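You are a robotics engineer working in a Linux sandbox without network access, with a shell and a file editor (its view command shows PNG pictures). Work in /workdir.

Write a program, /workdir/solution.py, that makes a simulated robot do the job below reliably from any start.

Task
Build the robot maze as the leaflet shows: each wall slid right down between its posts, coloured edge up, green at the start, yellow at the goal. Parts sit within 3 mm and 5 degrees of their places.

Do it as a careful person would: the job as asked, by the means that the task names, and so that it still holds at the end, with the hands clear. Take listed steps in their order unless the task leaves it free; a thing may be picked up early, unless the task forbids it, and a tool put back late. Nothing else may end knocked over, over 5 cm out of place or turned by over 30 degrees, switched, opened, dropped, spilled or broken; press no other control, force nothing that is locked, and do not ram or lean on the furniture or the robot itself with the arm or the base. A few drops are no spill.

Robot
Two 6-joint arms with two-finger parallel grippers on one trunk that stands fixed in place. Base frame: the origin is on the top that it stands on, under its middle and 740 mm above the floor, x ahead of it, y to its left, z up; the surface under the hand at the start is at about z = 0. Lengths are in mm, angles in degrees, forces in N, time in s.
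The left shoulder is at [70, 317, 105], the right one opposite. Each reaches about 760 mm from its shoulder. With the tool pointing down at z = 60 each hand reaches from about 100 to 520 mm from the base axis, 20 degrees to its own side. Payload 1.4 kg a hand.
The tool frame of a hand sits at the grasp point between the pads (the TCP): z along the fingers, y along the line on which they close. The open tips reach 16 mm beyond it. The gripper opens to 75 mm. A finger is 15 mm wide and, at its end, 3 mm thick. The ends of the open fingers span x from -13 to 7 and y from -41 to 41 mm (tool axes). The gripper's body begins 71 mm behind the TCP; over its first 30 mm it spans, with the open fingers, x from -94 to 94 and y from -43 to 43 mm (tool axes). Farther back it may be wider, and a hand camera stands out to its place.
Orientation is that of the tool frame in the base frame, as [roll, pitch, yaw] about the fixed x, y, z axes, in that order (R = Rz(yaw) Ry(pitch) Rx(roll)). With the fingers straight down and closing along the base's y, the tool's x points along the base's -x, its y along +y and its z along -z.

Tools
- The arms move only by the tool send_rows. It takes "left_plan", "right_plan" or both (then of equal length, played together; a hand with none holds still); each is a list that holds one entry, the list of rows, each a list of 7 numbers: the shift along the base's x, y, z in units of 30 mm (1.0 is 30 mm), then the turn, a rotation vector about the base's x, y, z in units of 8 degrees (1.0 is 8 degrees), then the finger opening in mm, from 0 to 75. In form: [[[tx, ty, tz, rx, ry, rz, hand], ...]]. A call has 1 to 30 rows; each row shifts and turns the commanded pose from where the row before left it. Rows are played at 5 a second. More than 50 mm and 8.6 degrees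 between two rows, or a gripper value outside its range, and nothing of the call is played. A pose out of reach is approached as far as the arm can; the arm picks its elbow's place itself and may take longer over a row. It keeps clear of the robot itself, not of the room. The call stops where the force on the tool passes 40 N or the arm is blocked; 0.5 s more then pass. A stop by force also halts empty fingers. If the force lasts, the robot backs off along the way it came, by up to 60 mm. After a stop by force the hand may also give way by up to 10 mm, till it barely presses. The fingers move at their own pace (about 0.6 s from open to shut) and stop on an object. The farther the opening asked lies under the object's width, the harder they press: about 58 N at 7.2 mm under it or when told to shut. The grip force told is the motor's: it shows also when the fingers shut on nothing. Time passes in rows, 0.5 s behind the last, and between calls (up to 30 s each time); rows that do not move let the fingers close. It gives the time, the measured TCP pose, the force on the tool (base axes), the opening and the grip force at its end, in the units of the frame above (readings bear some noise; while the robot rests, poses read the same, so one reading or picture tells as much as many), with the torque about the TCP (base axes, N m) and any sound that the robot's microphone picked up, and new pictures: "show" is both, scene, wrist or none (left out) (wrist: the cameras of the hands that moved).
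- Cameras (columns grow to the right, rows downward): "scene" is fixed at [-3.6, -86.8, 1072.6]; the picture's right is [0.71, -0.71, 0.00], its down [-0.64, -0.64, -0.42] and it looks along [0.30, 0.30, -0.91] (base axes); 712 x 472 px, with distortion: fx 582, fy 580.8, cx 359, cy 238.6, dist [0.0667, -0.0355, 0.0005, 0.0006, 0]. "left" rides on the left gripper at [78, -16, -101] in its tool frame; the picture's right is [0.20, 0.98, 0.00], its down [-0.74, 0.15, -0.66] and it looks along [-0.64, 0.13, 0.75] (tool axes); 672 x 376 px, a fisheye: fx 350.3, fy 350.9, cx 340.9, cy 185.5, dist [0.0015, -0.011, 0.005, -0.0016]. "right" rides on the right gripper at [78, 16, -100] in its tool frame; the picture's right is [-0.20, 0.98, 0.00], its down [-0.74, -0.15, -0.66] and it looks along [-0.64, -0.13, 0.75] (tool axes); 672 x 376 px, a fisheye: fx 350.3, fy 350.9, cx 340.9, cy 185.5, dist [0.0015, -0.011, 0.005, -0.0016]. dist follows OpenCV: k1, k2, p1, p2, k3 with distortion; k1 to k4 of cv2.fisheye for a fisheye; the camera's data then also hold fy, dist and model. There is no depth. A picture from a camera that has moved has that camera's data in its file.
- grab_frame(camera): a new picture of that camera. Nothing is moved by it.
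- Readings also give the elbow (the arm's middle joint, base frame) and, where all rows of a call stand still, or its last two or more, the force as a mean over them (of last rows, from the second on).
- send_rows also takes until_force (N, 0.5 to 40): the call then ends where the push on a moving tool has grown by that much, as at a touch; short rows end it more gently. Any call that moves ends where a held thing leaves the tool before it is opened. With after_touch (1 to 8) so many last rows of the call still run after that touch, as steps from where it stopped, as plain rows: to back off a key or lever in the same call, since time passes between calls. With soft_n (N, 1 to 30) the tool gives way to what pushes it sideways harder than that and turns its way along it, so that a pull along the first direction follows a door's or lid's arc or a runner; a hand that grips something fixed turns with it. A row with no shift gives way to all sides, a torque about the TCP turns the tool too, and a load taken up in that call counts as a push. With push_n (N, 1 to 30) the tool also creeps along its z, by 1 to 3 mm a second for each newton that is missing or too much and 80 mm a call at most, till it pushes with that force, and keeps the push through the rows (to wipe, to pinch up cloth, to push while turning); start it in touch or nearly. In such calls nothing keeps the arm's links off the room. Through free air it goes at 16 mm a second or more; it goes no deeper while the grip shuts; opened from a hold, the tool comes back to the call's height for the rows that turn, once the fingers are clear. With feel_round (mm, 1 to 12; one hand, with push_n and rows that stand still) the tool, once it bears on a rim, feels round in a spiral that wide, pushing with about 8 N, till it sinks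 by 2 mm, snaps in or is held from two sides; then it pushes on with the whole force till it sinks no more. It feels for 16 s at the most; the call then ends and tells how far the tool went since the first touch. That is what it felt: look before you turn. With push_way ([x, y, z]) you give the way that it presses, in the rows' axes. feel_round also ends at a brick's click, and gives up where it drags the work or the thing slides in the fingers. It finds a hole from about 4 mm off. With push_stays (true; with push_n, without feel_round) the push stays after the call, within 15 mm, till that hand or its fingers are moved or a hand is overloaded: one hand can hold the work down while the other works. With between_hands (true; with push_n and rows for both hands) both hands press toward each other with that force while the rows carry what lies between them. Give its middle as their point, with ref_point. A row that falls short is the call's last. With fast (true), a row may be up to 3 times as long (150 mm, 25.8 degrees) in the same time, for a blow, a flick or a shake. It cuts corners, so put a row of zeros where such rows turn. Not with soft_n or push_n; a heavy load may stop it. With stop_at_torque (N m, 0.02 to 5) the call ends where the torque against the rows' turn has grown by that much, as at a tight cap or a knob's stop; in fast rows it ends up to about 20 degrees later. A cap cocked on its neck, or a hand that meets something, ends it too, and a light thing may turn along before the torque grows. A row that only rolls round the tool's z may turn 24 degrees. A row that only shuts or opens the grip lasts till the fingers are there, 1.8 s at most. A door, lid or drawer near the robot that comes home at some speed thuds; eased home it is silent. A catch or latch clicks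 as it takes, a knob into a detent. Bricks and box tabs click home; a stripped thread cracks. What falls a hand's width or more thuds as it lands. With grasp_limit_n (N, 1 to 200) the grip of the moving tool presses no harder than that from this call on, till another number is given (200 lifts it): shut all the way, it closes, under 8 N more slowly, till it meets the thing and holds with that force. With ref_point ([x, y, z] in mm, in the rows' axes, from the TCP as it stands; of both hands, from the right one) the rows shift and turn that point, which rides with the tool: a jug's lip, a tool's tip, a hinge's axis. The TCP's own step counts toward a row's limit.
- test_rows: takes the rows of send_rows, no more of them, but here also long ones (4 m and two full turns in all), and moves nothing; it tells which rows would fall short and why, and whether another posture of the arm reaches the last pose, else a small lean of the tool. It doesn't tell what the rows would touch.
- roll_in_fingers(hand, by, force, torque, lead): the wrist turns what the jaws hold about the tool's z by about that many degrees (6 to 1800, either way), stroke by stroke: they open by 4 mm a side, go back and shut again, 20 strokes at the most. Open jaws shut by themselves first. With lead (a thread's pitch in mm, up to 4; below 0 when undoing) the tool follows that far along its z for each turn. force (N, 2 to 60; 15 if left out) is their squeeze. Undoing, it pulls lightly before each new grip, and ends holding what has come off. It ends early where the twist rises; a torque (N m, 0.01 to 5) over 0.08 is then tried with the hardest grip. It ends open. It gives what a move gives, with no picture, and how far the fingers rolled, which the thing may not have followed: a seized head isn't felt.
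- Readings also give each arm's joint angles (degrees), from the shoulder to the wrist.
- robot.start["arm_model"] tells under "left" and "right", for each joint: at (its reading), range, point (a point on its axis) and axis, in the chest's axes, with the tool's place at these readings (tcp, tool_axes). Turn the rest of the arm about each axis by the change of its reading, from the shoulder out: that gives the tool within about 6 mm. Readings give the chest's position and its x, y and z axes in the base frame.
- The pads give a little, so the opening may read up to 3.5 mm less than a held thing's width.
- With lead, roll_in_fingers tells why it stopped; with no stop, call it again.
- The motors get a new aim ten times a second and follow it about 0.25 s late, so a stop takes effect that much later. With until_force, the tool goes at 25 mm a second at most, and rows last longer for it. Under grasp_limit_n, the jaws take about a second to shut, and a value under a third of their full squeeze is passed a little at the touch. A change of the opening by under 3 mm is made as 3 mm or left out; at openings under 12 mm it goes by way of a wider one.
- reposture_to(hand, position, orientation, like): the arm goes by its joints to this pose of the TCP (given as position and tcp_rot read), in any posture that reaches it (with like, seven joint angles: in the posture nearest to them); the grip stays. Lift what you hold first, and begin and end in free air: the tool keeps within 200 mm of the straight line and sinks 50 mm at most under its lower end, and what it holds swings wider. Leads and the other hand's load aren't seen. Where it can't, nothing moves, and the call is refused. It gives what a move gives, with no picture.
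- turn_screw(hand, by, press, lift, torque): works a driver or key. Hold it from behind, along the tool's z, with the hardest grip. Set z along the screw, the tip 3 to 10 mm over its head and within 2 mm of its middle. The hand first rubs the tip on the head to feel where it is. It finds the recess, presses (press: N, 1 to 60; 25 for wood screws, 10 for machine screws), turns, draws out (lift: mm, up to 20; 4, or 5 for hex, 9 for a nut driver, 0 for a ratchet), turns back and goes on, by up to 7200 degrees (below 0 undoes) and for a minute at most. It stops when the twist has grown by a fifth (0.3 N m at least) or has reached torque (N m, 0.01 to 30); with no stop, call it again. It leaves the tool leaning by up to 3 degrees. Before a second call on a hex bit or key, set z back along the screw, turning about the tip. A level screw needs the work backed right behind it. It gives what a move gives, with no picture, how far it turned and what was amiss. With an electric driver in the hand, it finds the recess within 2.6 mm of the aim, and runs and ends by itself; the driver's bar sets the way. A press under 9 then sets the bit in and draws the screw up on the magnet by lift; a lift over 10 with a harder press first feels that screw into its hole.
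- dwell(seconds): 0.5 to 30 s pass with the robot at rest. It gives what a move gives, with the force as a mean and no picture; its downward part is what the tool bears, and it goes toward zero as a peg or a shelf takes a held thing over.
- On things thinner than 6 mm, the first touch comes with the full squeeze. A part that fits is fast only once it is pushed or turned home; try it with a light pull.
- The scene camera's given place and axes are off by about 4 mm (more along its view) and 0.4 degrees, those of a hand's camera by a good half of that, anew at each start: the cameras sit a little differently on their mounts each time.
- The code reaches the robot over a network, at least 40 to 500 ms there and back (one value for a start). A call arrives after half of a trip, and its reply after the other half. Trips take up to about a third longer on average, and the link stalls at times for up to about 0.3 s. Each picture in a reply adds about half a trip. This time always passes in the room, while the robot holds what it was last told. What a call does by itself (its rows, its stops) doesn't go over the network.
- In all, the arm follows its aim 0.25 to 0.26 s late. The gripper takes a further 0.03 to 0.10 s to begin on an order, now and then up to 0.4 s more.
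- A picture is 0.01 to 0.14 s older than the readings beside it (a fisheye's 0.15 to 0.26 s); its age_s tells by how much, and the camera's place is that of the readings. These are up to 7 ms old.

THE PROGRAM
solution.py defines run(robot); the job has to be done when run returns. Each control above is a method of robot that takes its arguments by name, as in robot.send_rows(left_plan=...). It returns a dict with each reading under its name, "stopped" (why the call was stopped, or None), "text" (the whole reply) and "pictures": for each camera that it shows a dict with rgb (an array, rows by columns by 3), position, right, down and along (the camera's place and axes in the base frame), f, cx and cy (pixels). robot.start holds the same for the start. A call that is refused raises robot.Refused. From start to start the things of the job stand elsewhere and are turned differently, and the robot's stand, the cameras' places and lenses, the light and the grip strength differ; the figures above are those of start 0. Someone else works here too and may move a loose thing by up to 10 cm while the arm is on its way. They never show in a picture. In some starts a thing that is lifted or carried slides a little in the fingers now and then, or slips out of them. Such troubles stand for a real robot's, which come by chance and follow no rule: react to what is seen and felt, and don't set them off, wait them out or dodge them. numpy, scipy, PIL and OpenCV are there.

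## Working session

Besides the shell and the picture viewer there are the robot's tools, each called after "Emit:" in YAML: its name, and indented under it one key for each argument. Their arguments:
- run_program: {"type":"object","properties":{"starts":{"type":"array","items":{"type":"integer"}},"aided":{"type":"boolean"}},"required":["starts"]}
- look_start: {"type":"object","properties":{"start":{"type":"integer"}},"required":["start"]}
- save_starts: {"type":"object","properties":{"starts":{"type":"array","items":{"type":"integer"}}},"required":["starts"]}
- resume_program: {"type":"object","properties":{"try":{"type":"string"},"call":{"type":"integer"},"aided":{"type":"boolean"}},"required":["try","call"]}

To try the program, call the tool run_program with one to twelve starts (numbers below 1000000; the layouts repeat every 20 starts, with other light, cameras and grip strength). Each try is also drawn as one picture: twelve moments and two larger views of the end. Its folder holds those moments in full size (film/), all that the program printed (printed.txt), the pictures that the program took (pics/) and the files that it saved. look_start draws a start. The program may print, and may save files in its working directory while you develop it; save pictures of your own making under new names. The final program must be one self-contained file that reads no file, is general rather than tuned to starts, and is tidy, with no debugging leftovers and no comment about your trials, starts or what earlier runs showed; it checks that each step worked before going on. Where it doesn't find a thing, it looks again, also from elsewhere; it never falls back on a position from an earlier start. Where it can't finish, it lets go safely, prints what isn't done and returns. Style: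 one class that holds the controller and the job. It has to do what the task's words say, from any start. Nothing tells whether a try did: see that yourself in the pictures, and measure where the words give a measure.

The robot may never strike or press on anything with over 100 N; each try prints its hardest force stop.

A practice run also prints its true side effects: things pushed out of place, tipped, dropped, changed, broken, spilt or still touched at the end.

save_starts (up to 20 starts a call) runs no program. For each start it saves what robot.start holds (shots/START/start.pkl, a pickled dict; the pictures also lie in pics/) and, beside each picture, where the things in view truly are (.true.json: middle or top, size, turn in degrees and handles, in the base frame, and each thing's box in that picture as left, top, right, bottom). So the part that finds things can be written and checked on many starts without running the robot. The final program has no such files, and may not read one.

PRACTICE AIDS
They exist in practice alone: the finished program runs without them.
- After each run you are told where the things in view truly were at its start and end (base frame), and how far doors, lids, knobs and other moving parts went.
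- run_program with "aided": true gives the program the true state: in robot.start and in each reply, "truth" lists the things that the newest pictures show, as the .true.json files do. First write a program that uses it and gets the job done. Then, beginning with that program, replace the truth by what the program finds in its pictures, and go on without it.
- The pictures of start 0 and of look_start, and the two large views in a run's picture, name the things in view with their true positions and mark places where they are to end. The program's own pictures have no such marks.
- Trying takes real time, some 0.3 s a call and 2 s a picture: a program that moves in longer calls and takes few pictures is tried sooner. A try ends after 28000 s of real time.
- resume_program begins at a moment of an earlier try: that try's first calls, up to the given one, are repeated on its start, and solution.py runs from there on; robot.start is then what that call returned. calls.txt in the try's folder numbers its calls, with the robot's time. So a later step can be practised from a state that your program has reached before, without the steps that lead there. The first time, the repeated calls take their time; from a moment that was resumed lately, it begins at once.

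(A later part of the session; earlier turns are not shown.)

```bash
cd /workdir && ls && wc -l main.py && sed -n 1,420p main.py
```

```text
calib.py
cases.py
devtail.py
devtail_v1.py
dl.py
env.sh
exp1.py
exp2.py
faults1.py
faults2.py
fr.pkl
geo.py
hunt.py
kin.py
main.py
main_v1.py
main_v2.py
main_v3.py
main_v4.py
main_v5.py
main_v5b.py
mk.sh
mont.py
par.pkl
pics
rec.py
replay.py
rl.py
runs
shots
solution.py
st.py
start0
summ.py
t_fin.py
t_held.py
t_hunt.py
t_hunt2.py
t_lag.py
t_mat.py
t_pol.py
t_reach.py
t_rep.py
t_res.py
t_room.py
t_scene.py
t_shift.py
tmp
trk.py
v.py
1215 main.py
"""Builds the robot maze: takes each wall by its faces and slides it down between its posts.
A wall that has fallen over is searched for and stood up again first.

Poses are 4 x 4 matrices, lengths in mm, angles in degrees. The world frame is the base frame
as the scene camera gives it; the hand camera measures the hand against the board in that frame.
"""
from collections import namedtuple
from contextlib import suppress
from types import SimpleNamespace

import cv2
import numpy as np
from numpy.linalg import inv, norm
from scipy.spatial.transform import Rotation

DARK, LIGHT, TEAL, WOOD, RED, GREEN, YELLOW, OTHER, HAND = range(9)
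TINT = np.array([(.27, .27, .28), (.72, .71, .69), (.30, .58, .57), (.66, .50, .31), (.72, .16, .15),
                 (.24, .66, .34), (.95, .78, .12), (.5, .5, .5), (.2, .2, .2)])
NAME = {RED: "red", GREEN: "green", YELLOW: "yellow"}

# The kit. The board's frame lies on the middle of its top, with x up the leaflet's plan and y to its left.
PITCH, BOARD_TOP, RACK_TOP, POST_HEIGHT = 90.0, 12.0, 7.0, 32.0
WALL_HEIGHT, MAT_X = 32.0, (-135.0, 148.0)
START_TILE, GOAL_TILE = np.array([-45.0, 90.0, 0.0]), np.array([45.0, -90.0, 0.0])
# The leaflet's walls in the order of its steps: step, colour, middle and heading on the board.
LEAFLET = [(2, YELLOW, 90, -90, 90), (2, RED, 90, 0, 90), (2, RED, 90, 90, 90),
           (3, RED, 45, 135, 0), (3, GREEN, -45, 135, 0),
           (4, RED, -45, 45, 0), (4, RED, 45, -45, 0),
           (5, RED, -45, -135, 0),
           (6, RED, -90, 0, 90), (6, RED, -90, -90, 90)]
# Places on the board that the leaflet leaves free, with room for a wall along y and the fingers beside it.
FREE_SPOTS = [(-45, -45), (45, 45)]

EDGES = np.array([(0, 1), (1, 2), (2, 3), (3, 0), (4, 5), (5, 6), (6, 7), (7, 4), (0, 4), (1, 5), (2, 6), (3, 7)])
FACES = np.array([(0, 2, 1), (4, 5, 6), (0, 1, 5), (1, 2, 6), (2, 3, 7), (3, 0, 4)])
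JOINTS = [0, 1, 3, 4, 5, 6]
DOWN = np.diag([-1.0, 1.0, -1.0, 1.0])

Body = namedtuple("Body", "corners colours")


def frame(x=0.0, y=0.0, z=0.0, rx=0.0, ry=0.0, rz=0.0):
    """The pose with this shift and this rotation vector."""
    pose = np.eye(4)
    pose[:3, :3] = cv2.Rodrigues(np.radians([float(rx), float(ry), float(rz)]))[0]
    pose[:3, 3] = x, y, z
    return pose


def offset(a, b):
    """Shift and rotation vector that take pose b to pose a, in the axes that both are given in."""
    turn = Rotation.from_matrix(a[:3, :3] @ b[:3, :3].T).as_rotvec(degrees=True)
    return np.r_[a[:3, 3] - b[:3, 3], turn]


def nudged(pose, step):
    """The pose after such a shift and turn."""
    out = frame(*(pose[:3, 3] + step[:3]), *step[3:])
    out[:3, :3] = out[:3, :3] @ pose[:3, :3]
    return out


def lifted(pose, by):
    return frame(z=by) @ pose


def carry(pose, points):
    return points @ pose[:3, :3].T + pose[:3, 3]


def heading(axis):
    return np.degrees(np.arctan2(axis[1], axis[0]))


def block(x, y, z, top_x=None, top_y=None):
    """The corners of a box, or of a frustum where its top is given."""
    def ring(xs, ys, height):
        (x0, x1), (y0, y1) = sorted(xs), sorted(ys)
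        return [(x0, y0, height), (x1, y0, height), (x1, y1, height), (x0, y1, height)]
    return np.array(ring(x, y, z[0]) + ring(top_x or x, top_y or y, z[1]), float)


def body(parts):
    return Body(np.array([p[0] for p in parts]).reshape(-1, 8, 3), np.array([p[1] for p in parts], int))


def placed(pose, thing):
    return Body(carry(pose, thing.corners), thing.colours)


def joined(things):
    things = [body([])] + list(things)
    return Body(np.concatenate([t.corners for t in things]), np.concatenate([t.colours for t in things]))


def wall_body(colour):
    """A wall about its middle: x along it, z toward the coloured edge."""
    parts = [(block((-38.3, 38.3), (-4, 4), (9.6, 16)), colour),
             (block((-38.3, 38.3), (-4, 4), (-16, 9.6)), LIGHT)]
    parts += [(block((38.3 * s, 42 * s), (-1.55, 1.55), (-16, 16)), LIGHT) for s in (-1, 1)]
    return body(parts)


def wall_at(colour, pose, sure=False):
    return SimpleNamespace(colour=colour, pose=pose, sure=sure)


def lying(wall):
    return wall.pose[2, 2] < .7


def levelled(wall):
    """A wall's pose, turned about its coloured edge till it stands upright or lies flat."""
    edge = frame(*carry(wall.pose, np.array([0, 0, 13])), rz=heading(wall.pose[:3, 0]))
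    return edge @ frame(rx=90 * lying(wall) * np.sign(wall.pose[2, 1])) @ frame(z=-13)


def apart(a, b):
    """The level distance between two walls' middles."""
    return norm(a.pose[:2, 3] - b.pose[:2, 3])


def sits_at(place, wall):
    """Whether a wall that was seen (None: none was) is right down in a place."""
    if wall is None:
        return False
    miss = offset(wall.pose, place.pose)
    return norm(miss[:3]) < 2.6 and norm(miss[3:]) < 4


def post_places():
    return np.array([(i * PITCH, j * PITCH, 0) for i in (-1, 0, 1) for j in (-1.5, -.5, .5, 1.5)])


def board_body():
    parts = [(block(MAT_X, (-172, 172), (-12, -9)), TEAL),
             (block((-104.8, 104.8), (-149.8, 149.8), (-9, 0)), DARK),
             (block((-30.1, 30.1), (-30.1, 30.1), (0, .1)) + START_TILE, GREEN),
             (block((-30.1, 30.1), (-30.1, 30.1), (0, .1)) + GOAL_TILE, YELLOW)]
    for post in post_places():
        parts.append((block((-2.5, 2.5), (-2.5, 2.5), (0, 31)) + post, LIGHT))
        for a in (-1, 1):
            for b in (-1, 1):
                x, y = (2 * a, 6.1 * a), (2 * b, 6.1 * b)
                parts.append((block(x, y, (0, 30)) + post, LIGHT))
                parts.append((block(x, y, (30, 32.2), (3.5 * a, 5.3 * a), (3.5 * b, 5.3 * b)) + post, LIGHT))
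    return body(parts)


def racks_body():
    """The two racks beside the board and the mat under them, in the board's frame."""
    parts = []
    for y in (-226, 226):
        parts.append((block(MAT_X, (-56, 56), (-12, -9)) + (0, y, 0), TEAL))
        parts.append((block((-109, 109), (-46, 46), (-9, -5)) + (0, y, 0), WOOD))
        parts += [(block((4.7 * s, 8.7 * s), (-33, 33), (-5, 3)) + (x, y, 0), WOOD)
                  for x in range(-92, 93, 46) for s in (-1, 1)]
    return body(parts)


def hand_body(opening):
    """What of the gripper may hide things from its camera, in the tool frame, with a margin."""
    inner = max(opening / 2 - 2.5, 0)
    parts = [(block((-62, 20), (s * inner, s * (opening / 2 + 27)), (-62, 18.5),
                    (-11, 10), (s * inner, s * (opening / 2 + 5.5))), HAND) for s in (-1, 1)]
    return body(parts + [(block((-94, 30), (-75, 75), (-95, -55)), HAND)])


def finger_points(opening):
    """Points all over the fingers but for their very tips, in the tool frame."""
    return np.array([(x, side * (opening / 2 + depth * (3 + .27 * up)), 16 - up)
                     for up in (4, 7, 11, 16, 24, 32, 44) for side in (-1, 1) for depth in (0, .5, 1)
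                     for x in np.linspace(-11 - .6 * up, 8 + .13 * up, 9)])


def hue_and_light(colours):
    """Colours as their shares of red, green and blue, which shade leaves alone, and their brightness."""
    total = colours.sum(-1, keepdims=True)
    return np.concatenate([(colours + .03) / (total + .09), total / 3], -1)


def project(picture, points):
    """Pixels of points in the camera's frame."""
    x, y, z = points[..., 0], points[..., 1], points[..., 2]
    k = picture["dist"]
    if picture["model"] == "fisheye":
        r = np.hypot(x, y) + 1e-12
        t = np.arctan2(r, z)
        s = t * (1 + t**2 * (k[0] + t**2 * (k[1] + t**2 * (k[2] + t**2 * k[3])))) / r
        u, v = x * s, y * s
    else:
        x, y = x / z, y / z
        r2 = x * x + y * y
        s = 1 + r2 * (k[0] + r2 * (k[1] + r2 * k[4]))
        u = x * s + 2 * k[2] * x * y + k[3] * (r2 + 2 * x * x)
        v = y * s + k[2] * (r2 + 2 * y * y) + 2 * k[3] * x * y
    return np.stack([picture["f"] * u + picture["cx"], picture["fy"] * v + picture["cy"]], -1)


def rays(picture, pixels):
    """Unit rays of pixels in the camera's frame."""
    x, y = (pixels[..., 0] - picture["cx"]) / picture["f"], (pixels[..., 1] - picture["cy"]) / picture["fy"]
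    k = picture["dist"]
    if picture["model"] == "fisheye":
        t = d = np.hypot(x, y) + 1e-12
        for _ in range(3):
            t = d / (1 + t**2 * (k[0] + t**2 * (k[1] + t**2 * (k[2] + t**2 * k[3]))))
        return np.stack([x * np.sin(t) / d, y * np.sin(t) / d, np.cos(t)], -1)
    a, b = x, y
    for _ in range(5):
        r2 = a * a + b * b
        s = 1 + r2 * (k[0] + r2 * (k[1] + r2 * k[4]))
        a, b = ((x - 2 * k[2] * a * b - k[3] * (r2 + 2 * a * a)) / s,
                (y - k[2] * (r2 + 2 * b * b) - 2 * k[3] * a * b) / s)
    out = np.stack([a, b, np.ones_like(a)], -1)
    return out / norm(out, axis=-1, keepdims=True)


def planes(corners):
    """The outward normals of the solids' faces, and how far along them the faces lie from the origin."""
    a, b, c = (corners[:, FACES[:, i]] for i in range(3))
    normal = np.cross(b - a, c - a)
    normal /= norm(normal, axis=-1, keepdims=True)
    return normal, (normal * a).sum(-1)


def clearance(thing, points):
    """About how near to a body these points come (below 0: into it)."""
    normal, level = planes(thing.corners)
    return (normal @ points.T - level[..., None]).max(1).min()


def cast(corners, directions):
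    """For each ray from the origin the first solid that it meets (-1: none) and how far off."""
    normal, level = planes(corners)
    middle = corners.mean(1)
    reach = (middle**2).sum(1) - ((corners - middle[:, None])**2).sum(-1).max(1)
    least = np.where(reach > 0, np.sqrt(np.abs(reach)), -np.inf).astype(np.float32)
    i, j = np.nonzero(directions.astype(np.float32) @ middle.T.astype(np.float32) > least)
    slope = np.einsum("kfc,kc->kf", normal[j], directions[i]) + 1e-15
    t = level[j] / slope
    enter, leave = np.where(slope < 0, t, -np.inf).max(1), np.where(slope > 0, t, np.inf).min(1)
    keep = np.nonzero((enter < leave) & (enter > 0))[0]
    keep = keep[np.argsort(-enter[keep])]
    solid, depth = np.full(len(directions), -1), np.full(len(directions), np.inf)
    solid[i[keep]], depth[i[keep]] = j[keep], enter[keep]
    return solid, depth


class MazeBuilder:
    TRAVEL = 105.0
    GRIP_RISE = 14.0
    EDGE_OPENING = 40.0
    LEAD_IN = np.array([1.5, 2.0, 3.0, -3.0, 1.5, 1.8])

    def __init__(self, robot):
        self.robot = robot
        self.mishaps = (RuntimeError, robot.Refused)
        self.reply = robot.start
        model = robot.start["arm_model"]["left"]
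        chest = np.eye(4)
        chest[:3, :3], chest[:3, 3] = np.array(robot.start["chest axes"]).T, robot.start["chest position"]
        self.home_joints = np.array(model["at"])[JOINTS]
        self.limits = np.array(model["range"])[JOINTS] + [2.5, -2.5]
        self.pivots = carry(chest, np.array(model["point"])[JOINTS])
        axes = np.array(model["axis"])[JOINTS] @ chest[:3, :3].T
        self.axes = axes / norm(axes, axis=1, keepdims=True)
        tool = frame(*model["tcp"])
        tool[:3, :3] = Rotation.from_matrix(np.array(model["tool_axes"]).T).as_matrix()
        self.home_tool = chest @ tool
        self.aim = self.read_tool()
        self.mount = inv(self.aim) @ self.camera_pose(robot.start["pictures"]["left"])
        self.grip = 75.0
        self.sightings = []
        self.weights = None
        self.board = None
        self.board_shape = board_body()
        self.racks_shape = racks_body()
        self.loose = []
        self.tried = []
        self.built = {}
        self.held = None
        self.taken_from = None
        self.pad_side = 0.0
        self.random = np.random.default_rng(0)

    # ------------------------------------------------------------------ the arm

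    def read_tool(self):
        pose = frame(*self.reply["left_position"])
        pose[:3, :3] = Rotation.from_euler("xyz", self.reply["left_tcp_rot"], degrees=True).as_matrix()
        return pose

    def forward(self, joints):
        """The tool's pose at these joint angles, and how it moves with each of them."""
        pose, pivots, axes = np.eye(4), [], []
        for pivot, axis, angle in zip(self.pivots, self.axes, joints - self.home_joints):
            pivots.append(carry(pose, pivot))
            axes.append(pose[:3, :3] @ axis)
            turn = frame(0, 0, 0, *(axis * angle))
            turn[:3, 3] = pivot - turn[:3, :3] @ pivot
            pose = pose @ turn
        pose, axes = pose @ self.home_tool, np.array(axes)
        return pose, np.r_[np.radians(np.cross(axes, pose[:3, 3] - np.array(pivots))).T, axes.T]

    def inverse(self, pose):
        """Joint angles within their limits that come nearest to the pose."""
        wrist = carry(pose, np.array([-45.0, 0, -130])) - self.pivots[0]
        swing = heading(wrist) * self.axes[0][2]
        roll = heading(-pose[:3, 0]) - heading(wrist)
        joints = np.clip([swing, 15, 100, 65, 90, (roll + 180) % 360 - 180], *self.limits.T)
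        for _ in range(30):
            now, jacobian = self.forward(joints)
            error, free = offset(pose, now), np.ones(6, bool)
            for _ in range(2):
                part = jacobian * free
                step = np.linalg.solve(part.T @ part + .01 * np.eye(6), part.T @ error)
                free &= ~((joints <= self.limits[:, 0]) & (step < 0) | (joints >= self.limits[:, 1]) & (step > 0))
            joints = np.clip(joints + step / max(1, np.abs(step).max() / 20), *self.limits.T)
            if np.abs(step).max() < 2e-3:
                break
        return joints

    def reachable(self, poses):
        """These poses, with the tool leaning where the arm cannot hold it as asked."""
        return [self.forward(self.inverse(pose))[0] for pose in poses]

    def strain(self, pose):
        """How far a pose takes the wrist from the middle of its range, or the arm beyond its reach."""
        joints = self.inverse(pose)
        return abs(joints[5]) + 10 * norm(offset(self.forward(joints)[0], pose))

    def error_terms(self, joints):
        """How joint offsets, the camera's mount, the world's place and sag each put the hand off its reading."""
        pose, jacobian = self.forward(joints)
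        mount = np.kron(np.eye(2), pose[:3, :3]) * [2, 2, 3, .4, .4, .4]
        world = np.eye(6) * [10, 10, 3, .3, .3, .6]
        world[:3, 3:] = np.radians(np.cross(world[3:, 3:], pose[:3, 3] - self.board[:3, 3])).T
        sag = (jacobian * jacobian[2] / 5)[:, 1:4]
        return np.c_[2 * jacobian, mount, world, sag], pose[:3, 3]

    @staticmethod
    def kernel(a, b):
        near = np.exp(-.5 * (norm(a[1] - b[1]) / 150)**2)
        return a[0] @ b[0].T + near * np.diag([1, 1, 1, .6, .6, .3])**2

    def learn(self, read, true):
        """Adds a sighting to the Gaussian process that tells the hand's true pose from its reading."""
        terms = self.error_terms(self.inverse(read))
        self.sightings = self.sightings[-39:] + [(terms, offset(true, read))]
        gram = np.block([[self.kernel(a, b) for b, _ in self.sightings] for a, _ in self.sightings])
        noise = np.tile([.5, .5, .4, .15, .15, .15], len(self.sightings))**2
        seen = np.concatenate([s for _, s in self.sightings])
        self.weights = np.linalg.solve(gram + np.diag(noise), seen).reshape(-1, 6)

    def misreading(self, read):
        if not self.sightings:
            return np.zeros(6)
        terms = self.error_terms(self.inverse(read))
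        return sum(self.kernel(terms, s) @ w for (s, _), w in zip(self.sightings, self.weights))

    def as_read(self, true):
        """What the arm reads when the hand truly is at this pose."""
        read = true
        for _ in range(2):
            read = nudged(true, -self.misreading(read))
        return read

    def hand(self):
        read = self.read_tool()
        return nudged(read, self.misreading(read))

    def line(self, start, end, pace=35.0, turn=8.0):
        """Poses from start to end, a row apart; the wrist turns by way of the middle of its range."""
        yaws = [heading(-p[:3, 0]) for p in (start, end)]
        first, last = (frame(rz=-yaw)[:3, :3] @ p[:3, :3] for yaw, p in zip(yaws, (start, end)))
        lean = Rotation.from_matrix(last @ first.T).as_rotvec(degrees=True)
        shift = end[:3, 3] - start[:3, 3]
        count = int(max(1, np.ceil(norm(shift) / pace), np.ceil((abs(yaws[1] - yaws[0]) + norm(lean)) / turn)))
        poses = []
        for s in np.arange(1, count + 1) / count:
            pose = frame(*(start[:3, 3] + s * shift), rz=yaws[0] + s * (yaws[1] - yaws[0]))
            pose[:3, :3] = pose[:3, :3] @ frame(0, 0, 0, *(s * lean))[:3, :3] @ first
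            poses.append(pose)
        return poses

    def play(self, poses, grip=None, show="none"):
        """Sends the hand through these poses; a stop or a pose out of reach raises an error."""
        self.grip = self.grip if grip is None else float(grip)
        poses = [pose for step in zip([self.aim] + poses, poses) for pose in self.line(*step, 45, 8.4)]
        for first in range(0, len(poses), 30):
            rows, aim = [], self.aim
            for pose in poses[first:first + 30]:
                rows.append([*map(float, offset(pose, aim) / [30, 30, 30, 8, 8, 8]), self.grip])
                aim = pose
            last = first + 30 >= len(poses)
            self.reply = self.robot.send_rows(left_plan=[rows], show=show if last else "none")
            self.aim = aim
            if self.reply["stopped"] or "out of reach" in self.reply["text"]:
                self.aim = self.read_tool()
                raise RuntimeError(self.reply["stopped"] or "a pose was out of reach")

    def slide(self, end, pace, show="none"):
        self.play(self.reachable(self.line(self.aim, end, pace)), show=show)

    def rise(self, by, show="none"):
        self.slide(lifted(self.aim, by), 9, show)

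    def route(self, end):
        """Poses to `end` that pass over everything on the mat."""
        if norm(end[:2, 3] - self.aim[:2, 3]) < 25 and norm(offset(end, self.aim)[3:]) < 12:
            return self.line(self.aim, end, 15)
        ups = [lifted(p, max(0, self.TRAVEL - p[2, 3])) for p in (self.aim, end)]
        poses = self.line(self.aim, ups[0], 20) + self.line(*ups) + self.line(ups[1], end, 20)
        return self.reachable(poses[:-1]) + [end]

    def settle(self, target, grip=None):
        """Comes down to a reading with every joint turning its usual way, so that friction leaves the same lag
        each time; from then on, moves count from where the hand came to rest."""
        joints = self.inverse(target)
```

```bash
cd /workdir && sed -n 420,830p main.py
```

```text
        joints = self.inverse(target)
        lead = [self.forward(np.clip(joints - s * self.LEAD_IN, *(self.limits + [-2, 2]).T))[0]
                for s in (1, 1, .7, .45, .25, .1, 0, 0, 0)]
        self.play(self.route(lead[0]) + lead[1:], grip, "wrist")
        self.aim = self.read_tool()

    # ------------------------------------------------------------------ seeing

    @staticmethod
    def camera_pose(picture):
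        pose = frame(*picture["position"])
        axes = np.stack([picture["right"], picture["down"], picture["along"]], 1)
        pose[:3, :3] = Rotation.from_matrix(axes).as_matrix()
        return pose

    def view(self, camera):
        """The newest picture of a camera with its colour cast taken out, and where the camera is thought to be."""
        if camera not in (self.reply.get("pictures") or {}):
            self.reply = {**self.reply, **self.robot.grab_frame(camera=camera)}
        picture = self.reply["pictures"][camera]
        image = picture["rgb"].astype(np.float32) / 255
        some = image[::5, ::5].reshape(-1, 3) + .01
        tint = np.ones(3, np.float32)
        for limit in (1.6, 1.3, 1.15):
            even = some / tint
            grey = some[(even.max(1) < limit * even.min(1)) & (some.max(1) < .97) & (some.min(1) > .08)]
            if len(grey) > 100:
                tint = np.median(grey / grey.mean(1, keepdims=True), axis=0)
        image /= tint
        view = SimpleNamespace(camera=camera, picture=picture, image=image, layers=hue_and_light(image),
                               pose=self.camera_pose(picture), gripper=body([]))
        if camera == "left":
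            view.read = view.pose @ inv(self.mount)
            view.pose = nudged(view.read, self.misreading(view.read)) @ self.mount
            view.gripper = placed(inv(self.mount) @ frame(y=self.pad_side), hand_body(self.reply["left_opening"]))
        return view

    @staticmethod
    def outline(view, thing, others, spacing):
        """Points on the visible edges of a body in the camera's frame, with the colours on their two sides."""
        picture, corners = view.picture, thing.corners
        scene = joined([thing, others, view.gripper])
        colours = np.r_[scene.colours, OTHER]
        solid = np.repeat(np.arange(len(corners)), 12)
        a, b = corners[:, EDGES[:, 0]].reshape(-1, 3), corners[:, EDGES[:, 1]].reshape(-1, 3)
        length = picture["f"] * norm(a / norm(a, axis=1)[:, None] - b / norm(b, axis=1)[:, None], axis=1)
        count = np.where((length > 3) & (thing.colours[solid] != TEAL), np.maximum(1, length // spacing), 0).astype(int)
        edge = np.repeat(np.arange(len(a)), count)
        share = (np.arange(len(edge)) - np.repeat(np.cumsum(count) - count, count) + .5) / count[edge]
        points = a[edge] + share[:, None] * (b - a)[edge]
        pixels = project(picture, points)
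        inside = (points[:, 2] > 10) & (pixels > 3).all(1) & (pixels < np.array(view.image.shape[1::-1]) - 4).all(1)
        edge, points, pixels = edge[inside], points[inside], pixels[inside]
        normals = (project(picture, points + 1e-3 * (b - a)[edge]) - pixels)[:, ::-1] * [-1, 1]
        normals /= norm(normals, axis=1, keepdims=True) + 1e-12
        (left, near), (right, far) = (cast(scene.corners, rays(picture, pixels + s * normals)) for s in (-.15, .15))
        sides = colours[np.stack([left, right], 1)]
        low, high = sides.min(1), sides.max(1)
        keep = (((left == solid[edge]) ^ (right == solid[edge])) & (np.minimum(near, far) > norm(points, axis=1) - 4)
                & (low != high) & ((high < OTHER) | (high == OTHER) & (low >= RED)))
        points, pixels, normals, sides = points[keep], pixels[keep], normals[keep], sides[keep]
        keep = np.ones(len(points), bool)
        for side, s in enumerate((-2.2, 2.2)):
            keep &= colours[cast(scene.corners, rays(picture, pixels + s * normals))[0]] == sides[:, side]
        step = np.diff(hue_and_light(TINT)[sides[keep]], axis=1)[:, 0]
        mix = step * np.where(sides[keep].max(1, keepdims=True) >= TEAL, [1, 1, 1, 0], [0, 0, 0, 1])
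        return SimpleNamespace(points=points[keep], pixels=pixels[keep], normals=normals[keep], sides=sides[keep],
                               mix=(mix / (mix * step).sum(1, keepdims=True)).astype(np.float32))

    @staticmethod
    def sample(view, line, pixels):
        """How far the picture has gone over from an edge's first colour to its second, at pixels (edge, n, 2)."""
        pixels = pixels.astype(np.float32)
        colour = cv2.remap(view.layers, pixels[..., 0], pixels[..., 1], cv2.INTER_LINEAR, borderMode=cv2.BORDER_REPLICATE)
        return np.einsum("enc,ec->en", colour, line.mix)

    def best_shift(self, view, line, reach):
        """The shift in the picture at which most of an outline's edges show."""
        steps = np.arange(-reach, reach + .1, 2.0)
        shifts = np.stack(np.meshgrid(steps, steps), -1).reshape(-1, 2)
        rise = sum(s * self.sample(view, line, (line.pixels + 2 * s * line.normals)[:, None] + shifts) for s in (-1, 1))
        score = np.clip(rise, -.2, .5).mean(0) - .03 * (norm(shifts, axis=1) / reach)**2
        return shifts[score.argmax()]

    def find_edges(self, view, line, pixels, reach):
        """Where each edge shows along its normal within reach of these pixels, and how clearly (0 to 1)."""
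        steps = np.arange(-reach - 2, reach + 2.1, .5)
        across = pixels[:, None] + steps[:, None] * line.normals[:, None]
        along = (line.normals[:, ::-1] * [1, -1])[:, None]
        profile = sum(self.sample(view, line, across + s * along) for s in (-1.2, 0, 1.2)) / 3
        rise = (profile[:, 4:] + profile[:, 3:-1] - profile[:, 1:-3] - profile[:, :-4]) / 2
        before, here, after, steps = rise[:, :-2], rise[:, 1:-1], rise[:, 2:], steps[3:-3]
        score = np.where((here >= before) & (here > after) & (here > .09),
                         np.minimum(here, .35) * np.exp(-.5 * (steps / (reach + 1))**2), 0)
        best = np.arange(len(score)), score.argmax(1)
        bend = np.minimum(before[best] - 2 * here[best] + after[best], -1e-6)
        found = score[best] > 0
        at = np.where(found, steps[best[1]] + .25 * (before[best] - after[best]) / bend, 0)
        ends = (pixels[:, None] + (at[:, None] + [-1.5, 1.5])[..., None] * line.normals[:, None]).astype(np.float32)
        first, second = cv2.remap(view.layers, ends[..., 0], ends[..., 1], cv2.INTER_LINEAR)[..., 3].T + .03
        at = at + 1.2 * (line.mix[:, 3] == 0) * (second - first) / (second + first)
        return pixels + at[:, None] * line.normals, found * np.minimum(here[best] / .3, 1)

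    def align(self, view, thing, prior, spread, others, reaches=(6, 3, 2), search=0, start=None, spacing=4.0):
        """Fits a body's outline to the picture. Poses are in the camera's frame; `spread` tells how far the body
        may be off `prior` along and about its own axes."""
        pose = prior if start is None else start
        stiffness, bleed = np.diag(1 / np.r_[spread, .6]**2), 0.0
        fit = SimpleNamespace(pose=pose, share=0.0, count=0, seen=np.zeros((0, 3)), doubt=np.array(spread, float))
        for stage, reach in enumerate(reaches):
            line = self.outline(view, placed(pose, thing), others, spacing)
            if len(line.points) < 8:
                return fit
            shift = self.best_shift(view, line, search) if search and not stage else 0
            target, clear = self.find_edges(view, line, line.pixels + shift, reach)
            own = carry(inv(pose), line.points)
            outward = (line.sides >= RED) * (line.sides <= YELLOW) @ [1.0, -1.0]
            for turn in range(5):
                points = carry(pose, own)
                pixels = project(view.picture, points)
                miss = ((target - pixels) * line.normals).sum(1) - bleed * outward
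                slope = np.stack([((project(view.picture, points + .01 * axis) - pixels) * line.normals).sum(1) * 100
                                  for axis in pose[:3, :3].T], 1)
                jacobian = np.c_[slope, np.radians(np.cross(own, slope)), outward]
                rest = miss if turn else miss - line.normals @ (shift * np.ones(2))
                weight = clear / (1 + (rest / (reach / 3 if turn else reach))**2)
                normal = jacobian.T @ (jacobian * weight[:, None]) + stiffness
                drift = np.r_[offset(inv(prior) @ pose, np.eye(4)), bleed]
                step = np.linalg.solve(normal, jacobian.T @ (weight * miss) - stiffness @ drift)
                pose, bleed = pose @ frame(*step[:6]), bleed + step[6]
        good = (clear > 0) & (np.abs(miss) < 1.2)
        return SimpleNamespace(pose=pose, share=good.mean(), count=int(good.sum()), seen=own[good],
                               doubt=np.sqrt(np.diag(inv(normal)))[:6])

    @staticmethod
    def mask(view, colour):
        """Where a view shows one of the kit's colours."""
        r, g, b = np.moveaxis(cv2.GaussianBlur(view.image, (0, 0), .6), -1, 0)
        if colour == RED:
            mask = (r > 1.7 * g) & (r > 1.6 * b) & (r - g > .12)
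        elif colour == GREEN:
            mask = (g > 1.35 * r) & (g > 1.3 * b) & (g - b > .08)
        else:
            mask = (g > 2 * b) & (r > .95 * g) & (r < 1.5 * g) & (g - b > .2)
        return mask.astype(np.uint8)

    def patches(self, view, colour):
        """The pixels of each patch of one of the kit's colours."""
        count, labels, stats, _ = cv2.connectedComponentsWithStats(self.mask(view, colour), connectivity=4)
        found = []
        for i in range(1, count):
            x, y, w, h, area = stats[i]
            if area >= 25:
                found.append(np.argwhere(labels[y:y + h, x:x + w] == i)[:, ::-1] + [float(x), float(y)])
        return found

    @staticmethod
    def at_height(view, pixels, height):
        """Where the rays of these pixels come down to a height."""
        way = rays(view.picture, pixels) @ view.pose[:3, :3].T
        return view.pose[:3, 3] + way * ((height - view.pose[2, 3]) / np.minimum(way[:, 2], -.05))[:, None]

    def footprint(self, view, pixels, height):
        """Middle, heading, length and width of a patch, taken to lie level at this height."""
        points = self.at_height(view, pixels, height)[:, :2]
        (x, y), (length, width), angle = cv2.minAreaRect(points.astype(np.float32))
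        if width > length:
            length, width, angle = width, length, angle + 90
        return SimpleNamespace(middle=np.array([x, y, height]), heading=angle, length=length, width=width, pixels=pixels)

    def tile_pairs(self, view):
        """Green and yellow squares that lie as far apart as the board's start and goal."""
        squares = [[f for f in (self.footprint(view, p, BOARD_TOP) for p in self.patches(view, colour))
                    if 35 < f.width and f.length < 90] for colour in (GREEN, YELLOW)]
        return [(s, g) for s in squares[0] for g in squares[1]
                if abs(norm(s.middle - g.middle) - norm(START_TILE - GOAL_TILE)) < 35]

    def board_between(self, start, goal):
        turn = heading(goal.middle - start.middle) - heading(GOAL_TILE - START_TILE)
        return frame(*((start.middle + goal.middle) / 2), rz=turn)

    def find_board(self, view):
        """The board's pose from a view whose camera pose is taken as true, or None."""
        guesses = [self.board_between(*pair) for pair in self.tile_pairs(view)]
        if self.board is not None:
            guesses.append(self.board)
        best = None
        for guess in guesses:
            walls = joined(placed(inv(view.pose) @ guess @ inv(self.board) @ w.pose, wall_body(w.colour))
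                           for w in self.built.values())
            fit = self.align(view, self.board_shape, inv(view.pose) @ guess, (20, 20, .01, .01, .01, 10), walls, (6, 4, 2))
            if fit.share > .5 and (best is None or fit.count > best.count):
                best = fit
        return best and view.pose @ best.pose

    def walls_in(self, view, but=None):
        """All walls that are known of, in the camera's frame."""
        walls = [*self.loose, *self.built.values()]
        things = [placed(inv(view.pose) @ w.pose, wall_body(w.colour)) for w in walls if w is not but]
        if self.held and self.held is not but and view.camera == "left":
            things.append(placed(inv(self.mount) @ self.held.pose, wall_body(self.held.colour)))
        return joined(things)

    def backdrop(self, view, but=None, racks=False):
        kit = joined([self.board_shape, self.racks_shape]) if racks else self.board_shape
        return joined([placed(inv(view.pose) @ self.board, kit), self.walls_in(view, but)])

    def locate(self, view):
        """Corrects a hand view's pose by the board and learns from it; tells whether that worked."""
        prior = inv(view.pose) @ self.board
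        spread = (4, 4, 4, 2, 2, 2) if self.sightings else (30, 30, 15, 6, 6, 6)
        starts = [prior]
        if not self.sightings:
            starts += [inv(view.pose) @ self.board_between(*pair) for pair in self.tile_pairs(view)]
        best = None
        for start in starts[::-1]:
            for search, reaches in ((10, (6, 3, 2)), (24, (14, 10, 6, 3, 2))):
                fit = self.align(view, self.board_shape, prior, spread, self.walls_in(view), reaches, search, start)
                best = fit if best is None or fit.share > best.share else best
                if best.share > .8:
                    break
        if best.share < .7 or best.count < 60:
            return False
        view.pose = self.board @ inv(best.pose)
        self.learn(view.read, view.pose @ inv(self.mount))
        return True

    def spot_walls(self, view):
        """The walls that stand in full sight off their places."""
        found = []
        board = placed(inv(view.pose) @ self.board, self.board_shape)
        eye = view.pose[:3, 3]
        others = [carry(w.pose, np.array([0, 0, 14])) - eye for w in [*self.built.values(), *filter(lying, self.loose)]]
        for colour in NAME:
            for pixels in self.patches(view, colour):
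                cap = self.footprint(view, pixels, RACK_TOP + WALL_HEIGHT - 2)
                if not (55 < cap.length < 100 and cap.width < 24 and norm(cap.middle - self.board[:3, 3]) < 450):
                    continue
                sight = cap.middle - eye
                if any(norm(np.cross(top, sight)) < 13 * norm(sight) for top in others):
                    continue
                pose = frame(*cap.middle[:2], RACK_TOP + WALL_HEIGHT / 2, rz=cap.heading)
                depth, reaches = (3, (6, 3, 2)) if norm(sight) < 400 else (.1, (3, 2, 2))
                fit = self.align(view, wall_body(colour), inv(view.pose) @ pose, (10, 10, depth, .3, .3, 10), board,
                                 reaches, spacing=3.0)
                if fit.share > .6:
                    found.append(wall_at(colour, view.pose @ fit.pose))
        return found

    def update_loose(self, view):
        """Notes the walls that a view shows and returns them. One behind the board may be a drawing on the leaflet,
        so it is not sure until it shows at the same place from two sides."""
        seen = self.spot_walls(view)
        for wall in seen:
            wall.eye = view.pose[:3, 3]
            wall.sure = ((inv(self.board) @ wall.pose)[0, 3] < 120
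                         or any(w.sure or norm(w.eye - wall.eye) > 80 for w in self.loose if apart(w, wall) < 14))
        self.loose = seen + [w for w in self.loose if all(apart(w, s) > 14 for s in seen)]
        return seen

    def refit(self, view, wall):
        """Measures a loose wall anew in a hand view, keeping it level if it is; gives the share of its outline that
        shows, or 0 if it is not there."""
        upward = np.abs(wall.pose[2, :3])
        turns = np.where(upward > .7, 3, .4 if upward.max() > .999 else 3)
        fit = self.align(view, wall_body(wall.colour), inv(view.pose) @ wall.pose, (4, 4, 3, *turns),
                         self.backdrop(view, wall, racks=lying(wall)), (6, 3, 2), 10, spacing=3.0)
        if fit.share <= .6:
            return 0
        wall.pose = view.pose @ fit.pose
        return fit.share

    def between_posts(self, view, place):
        """The wall that a hand view shows between the posts of a place, however high it sits there, or None."""
        backdrop, wall, share = self.backdrop(view, place), None, .65
        for height in range(0, 36, 5):
            fit = self.align(view, wall_body(place.colour), inv(view.pose) @ lifted(place.pose, height),
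                             (1, 2, 5, 1, 3, 2), backdrop, (5, 3, 2), spacing=3.0)
            if fit.count >= 50 and fit.share > share:
                wall, share = wall_at(place.colour, view.pose @ fit.pose), fit.share
            if share > .92:
                break
        return wall

    def top_shows(self, view, wall):
        """Whether a view has a wall's colour all along its top."""
        top = np.array([(x, 0, WALL_HEIGHT / 2 - 1) for x in range(-30, 31, 6)])
        pixels = project(view.picture, carry(inv(view.pose) @ wall.pose, top)).astype(np.float32)
        return cv2.remap(self.mask(view, wall.colour), pixels[None], None, cv2.INTER_NEAREST).mean() > .7

    def check_held(self, view):
        """Measures by its two ends how the wall sits in the fingers; gives that pose, or None."""
        wall, backdrop = self.held, self.backdrop(view, self.held)
        prior = inv(self.mount) @ wall.pose
        sleeve = body([(block((inv(wall.pose)[0, 3] - 13, 33), (-9, 9), (-17, 17)), HAND)])

        def fitted(start, spread, reaches, search=0):
            bare = SimpleNamespace(**{**vars(view), "gripper": placed(start, sleeve)})
            fit = self.align(bare, wall_body(wall.colour), prior, spread, backdrop, reaches, search, start, 2.0)
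            fit.whole = np.sum(fit.seen[:, 0] > 38) >= 2
            return fit

        best = fitted(prior, (2, 1, 3, .4, 1.5, .5), (5, 3, 2))
        shift = project(view.picture, carry(best.pose, best.seen)) - project(view.picture, carry(prior, best.seen))
        wall.sure = wall.sure and norm(shift, axis=1).max(initial=0) < 1.5
        if best.share < .8 or not (best.whole or wall.sure):
            slid = (10, 1, 10, .4, 10, .5)
            fits = [fitted(prior @ frame(ry=tilt), slid, (8, 5, 3), 30) for tilt in (0, -10, 10)]
            rough = max(fits, key=lambda f: f.share).pose
            sight = inv(prior)[:3, :3] @ carry(rough, np.array([-38.3, 0, 16])) * [1, 0, 1]
            fits = [fitted(rough @ frame(*(depth * sight / norm(sight))), slid, (5, 3, 2)) for depth in range(-6, 13, 3)]
            best = max([best, *fits], key=lambda f: f.share + .25 * f.whole - .003 * norm(offset(f.pose, prior)))
        if best.share < .6:
            return None
        if best.doubt[2] < 1 or norm(best.pose[:3, 3] - prior[:3, 3]) > 2.5:
            wall.pose = self.mount @ best.pose
            self.pad_side = wall.pose[1, 3]
        wall.sure = wall.sure or best.whole
        return self.mount @ best.pose

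    def evidence(self, view, colour):
        """For every other pixel: how much it speaks for the light part and for the coloured edge of a wall that is
        not known of, and how far off the known things are."""
        known = joined([self.backdrop(view, racks=True), view.gripper])
        image = view.image[::2, ::2]
        pixels = 2.0 * np.indices(image.shape[:2])[::-1].reshape(2, -1).T
        solid, depth = (a.reshape(image.shape[:2]) for a in cast(known.corners, rays(view.picture, pixels)))
        expected = np.r_[known.colours, LIGHT][solid]
        dark = np.median(image[expected == DARK]) if (expected == DARK).sum() > 200 else .2
        light = (image.max(-1) < 1.3 * image.min(-1)) & (image.min(-1) > 1.4 * dark)
        layers = []
        for kind, shows, worth in ((LIGHT, light, 1), (colour, self.mask(view, colour)[::2, ::2], 3)):
            explained = cv2.dilate((expected == kind).astype(np.uint8), np.ones((3, 3)))
            layers.append(worth * np.where(shows, 1 - .9 * explained, -1))
        return np.dstack(layers + [np.minimum(depth, 1e4)]).astype(np.float32)

    @staticmethod
    def agreement(view, evidence, poses, points, normals):
        """How much of a view's evidence walls at these poses account for, judged at these points of their surface."""
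        poses = (inv(view.pose) @ poses).astype(np.float32)
        turns = poses[:, :3, :3].transpose(0, 2, 1)
        at = points.astype(np.float32) @ turns + poses[:, None, :3, 3]
        far = norm(at, axis=-1)
        pixels = project(view.picture, at).astype(np.float32) / 2
        light, colour, depth = np.moveaxis(cv2.remap(evidence, pixels, None, cv2.INTER_LINEAR), -1, 0)
        facing = np.maximum(0, -((normals.astype(np.float32) @ turns) * at).sum(-1) / far) * (far < depth + 3)
        return (np.where(points[:, 2] > 9.6, colour, light) * facing * (np.median(far) / far)**2).mean(1)

    def guesses(self, view, evidence, count=4000):
        """Poses of standing and lying walls, strewn over what is unexplained in a view."""
        odds = np.maximum(evidence[..., :2] - .3, 0).sum(-1).ravel().astype(float) + 1e-9
        rows, columns = np.unravel_index(self.random.choice(len(odds), count, p=odds / odds.sum()), evidence.shape[:2])
        poses = np.tile(np.eye(4), (count, 1, 1))
        poses[:, :3, 3] = self.at_height(view, 2.0 * np.c_[columns, rows], self.random.uniform(4, 35, count))
        turns = np.c_[self.random.choice([0, 70, 90, 110], count), self.random.uniform(0, 360, count)]
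        poses[:, :3, :3] = Rotation.from_euler("xz", turns, degrees=True).as_matrix()
        return poses

    def search(self, colour, views, near=None):
        """The pose of an unknown wall on or beside the mat that best explains the views, or None. The best guesses
        that differ from one another are scattered anew, more narrowly each time."""
        evidence = [self.evidence(view, colour) for view in views]
        poses = self.guesses(views[0], evidence[0])
        half = np.array([38.3, 4, 16])
        corners = wall_body(colour).corners.reshape(-1, 3)
        for stage, spread in enumerate(np.geomspace(7, .7, 26)):
            faces = self.random.choice(3, 400 if stage else 150, p=(1 / half) / (1 / half).sum())
            normals = np.eye(3)[faces] * self.random.choice([-1, 1], (len(faces), 1))
            points = half * np.where(normals, normals, self.random.uniform(-1, 1, normals.shape))
            score = np.mean([self.agreement(v, e, poses, points, normals) for v, e in zip(views, evidence)], axis=0)
            lowest = (poses[:, 2, :3] @ corners.T + poses[:, 2, 3:]).min(1)
            score -= .03 * np.abs(lowest - np.clip(lowest, 0, 20 if near is None else 46))
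            score -= (np.abs((inv(self.board) @ poses)[:, :2, 3] - [-40, 0]) > [215, 380]).any(1)
            if near is not None:
                score -= norm(poses[:, :3, 3] - near[:3, 3], axis=1) > 45
            best, rest = [], np.argsort(-score)
            while len(best) < max(1, 24 - 2 * stage) and len(rest):
                alike = np.abs((poses[rest, :3] - poses[rest[0], :3]) * [30, 10, 20, 1]).max((1, 2)) < 2.5 * spread
                best.append(poses[rest[alike][:1 + stage]].mean(0))
                best[-1][:3, :3] = Rotation.from_matrix(best[-1][:3, :3]).as_matrix()
                rest = rest[~alike]
            noise = self.random.normal(0, spread, (600, 6)) * self.random.uniform(.2, 1, (600, 1)) * [1, 1, 1, 4, 2, 2]
            poses = np.array([best[i % len(best)] @ frame(*step) for i, step in enumerate(noise)])
        return best[0] if score.max() > .08 else None

    # ------------------------------------------------------------------ finding things

    def hover(self, x, y, z, turn):
        """Brings the hand to a place over the board, for a look."""
        self.settle(self.as_read(self.board @ frame(x, y, z, rz=turn) @ DOWN), None if self.held else 34)

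    def park(self):
        """Takes the arm out of the scene camera's way."""
        self.hover(-140, 260, 115, 30)

    def seek_board(self):
        """Finds the board from above, or else with the hand's camera from one place after another."""
        for x, y in ((130, 540), (240, 420), (260, 280), (260, 120), (330, 280)):
            self.board = self.find_board(self.view("scene"))
            if self.board is not None:
                return
            self.settle(frame(x, y, 150) @ DOWN)
            view = self.view("left")
            for pair in self.tile_pairs(view):
                self.board = self.board_between(*pair)
                if self.locate(view):
                    return
            self.board = None
        raise RuntimeError("the board was not found")

    def calibrate(self):
```

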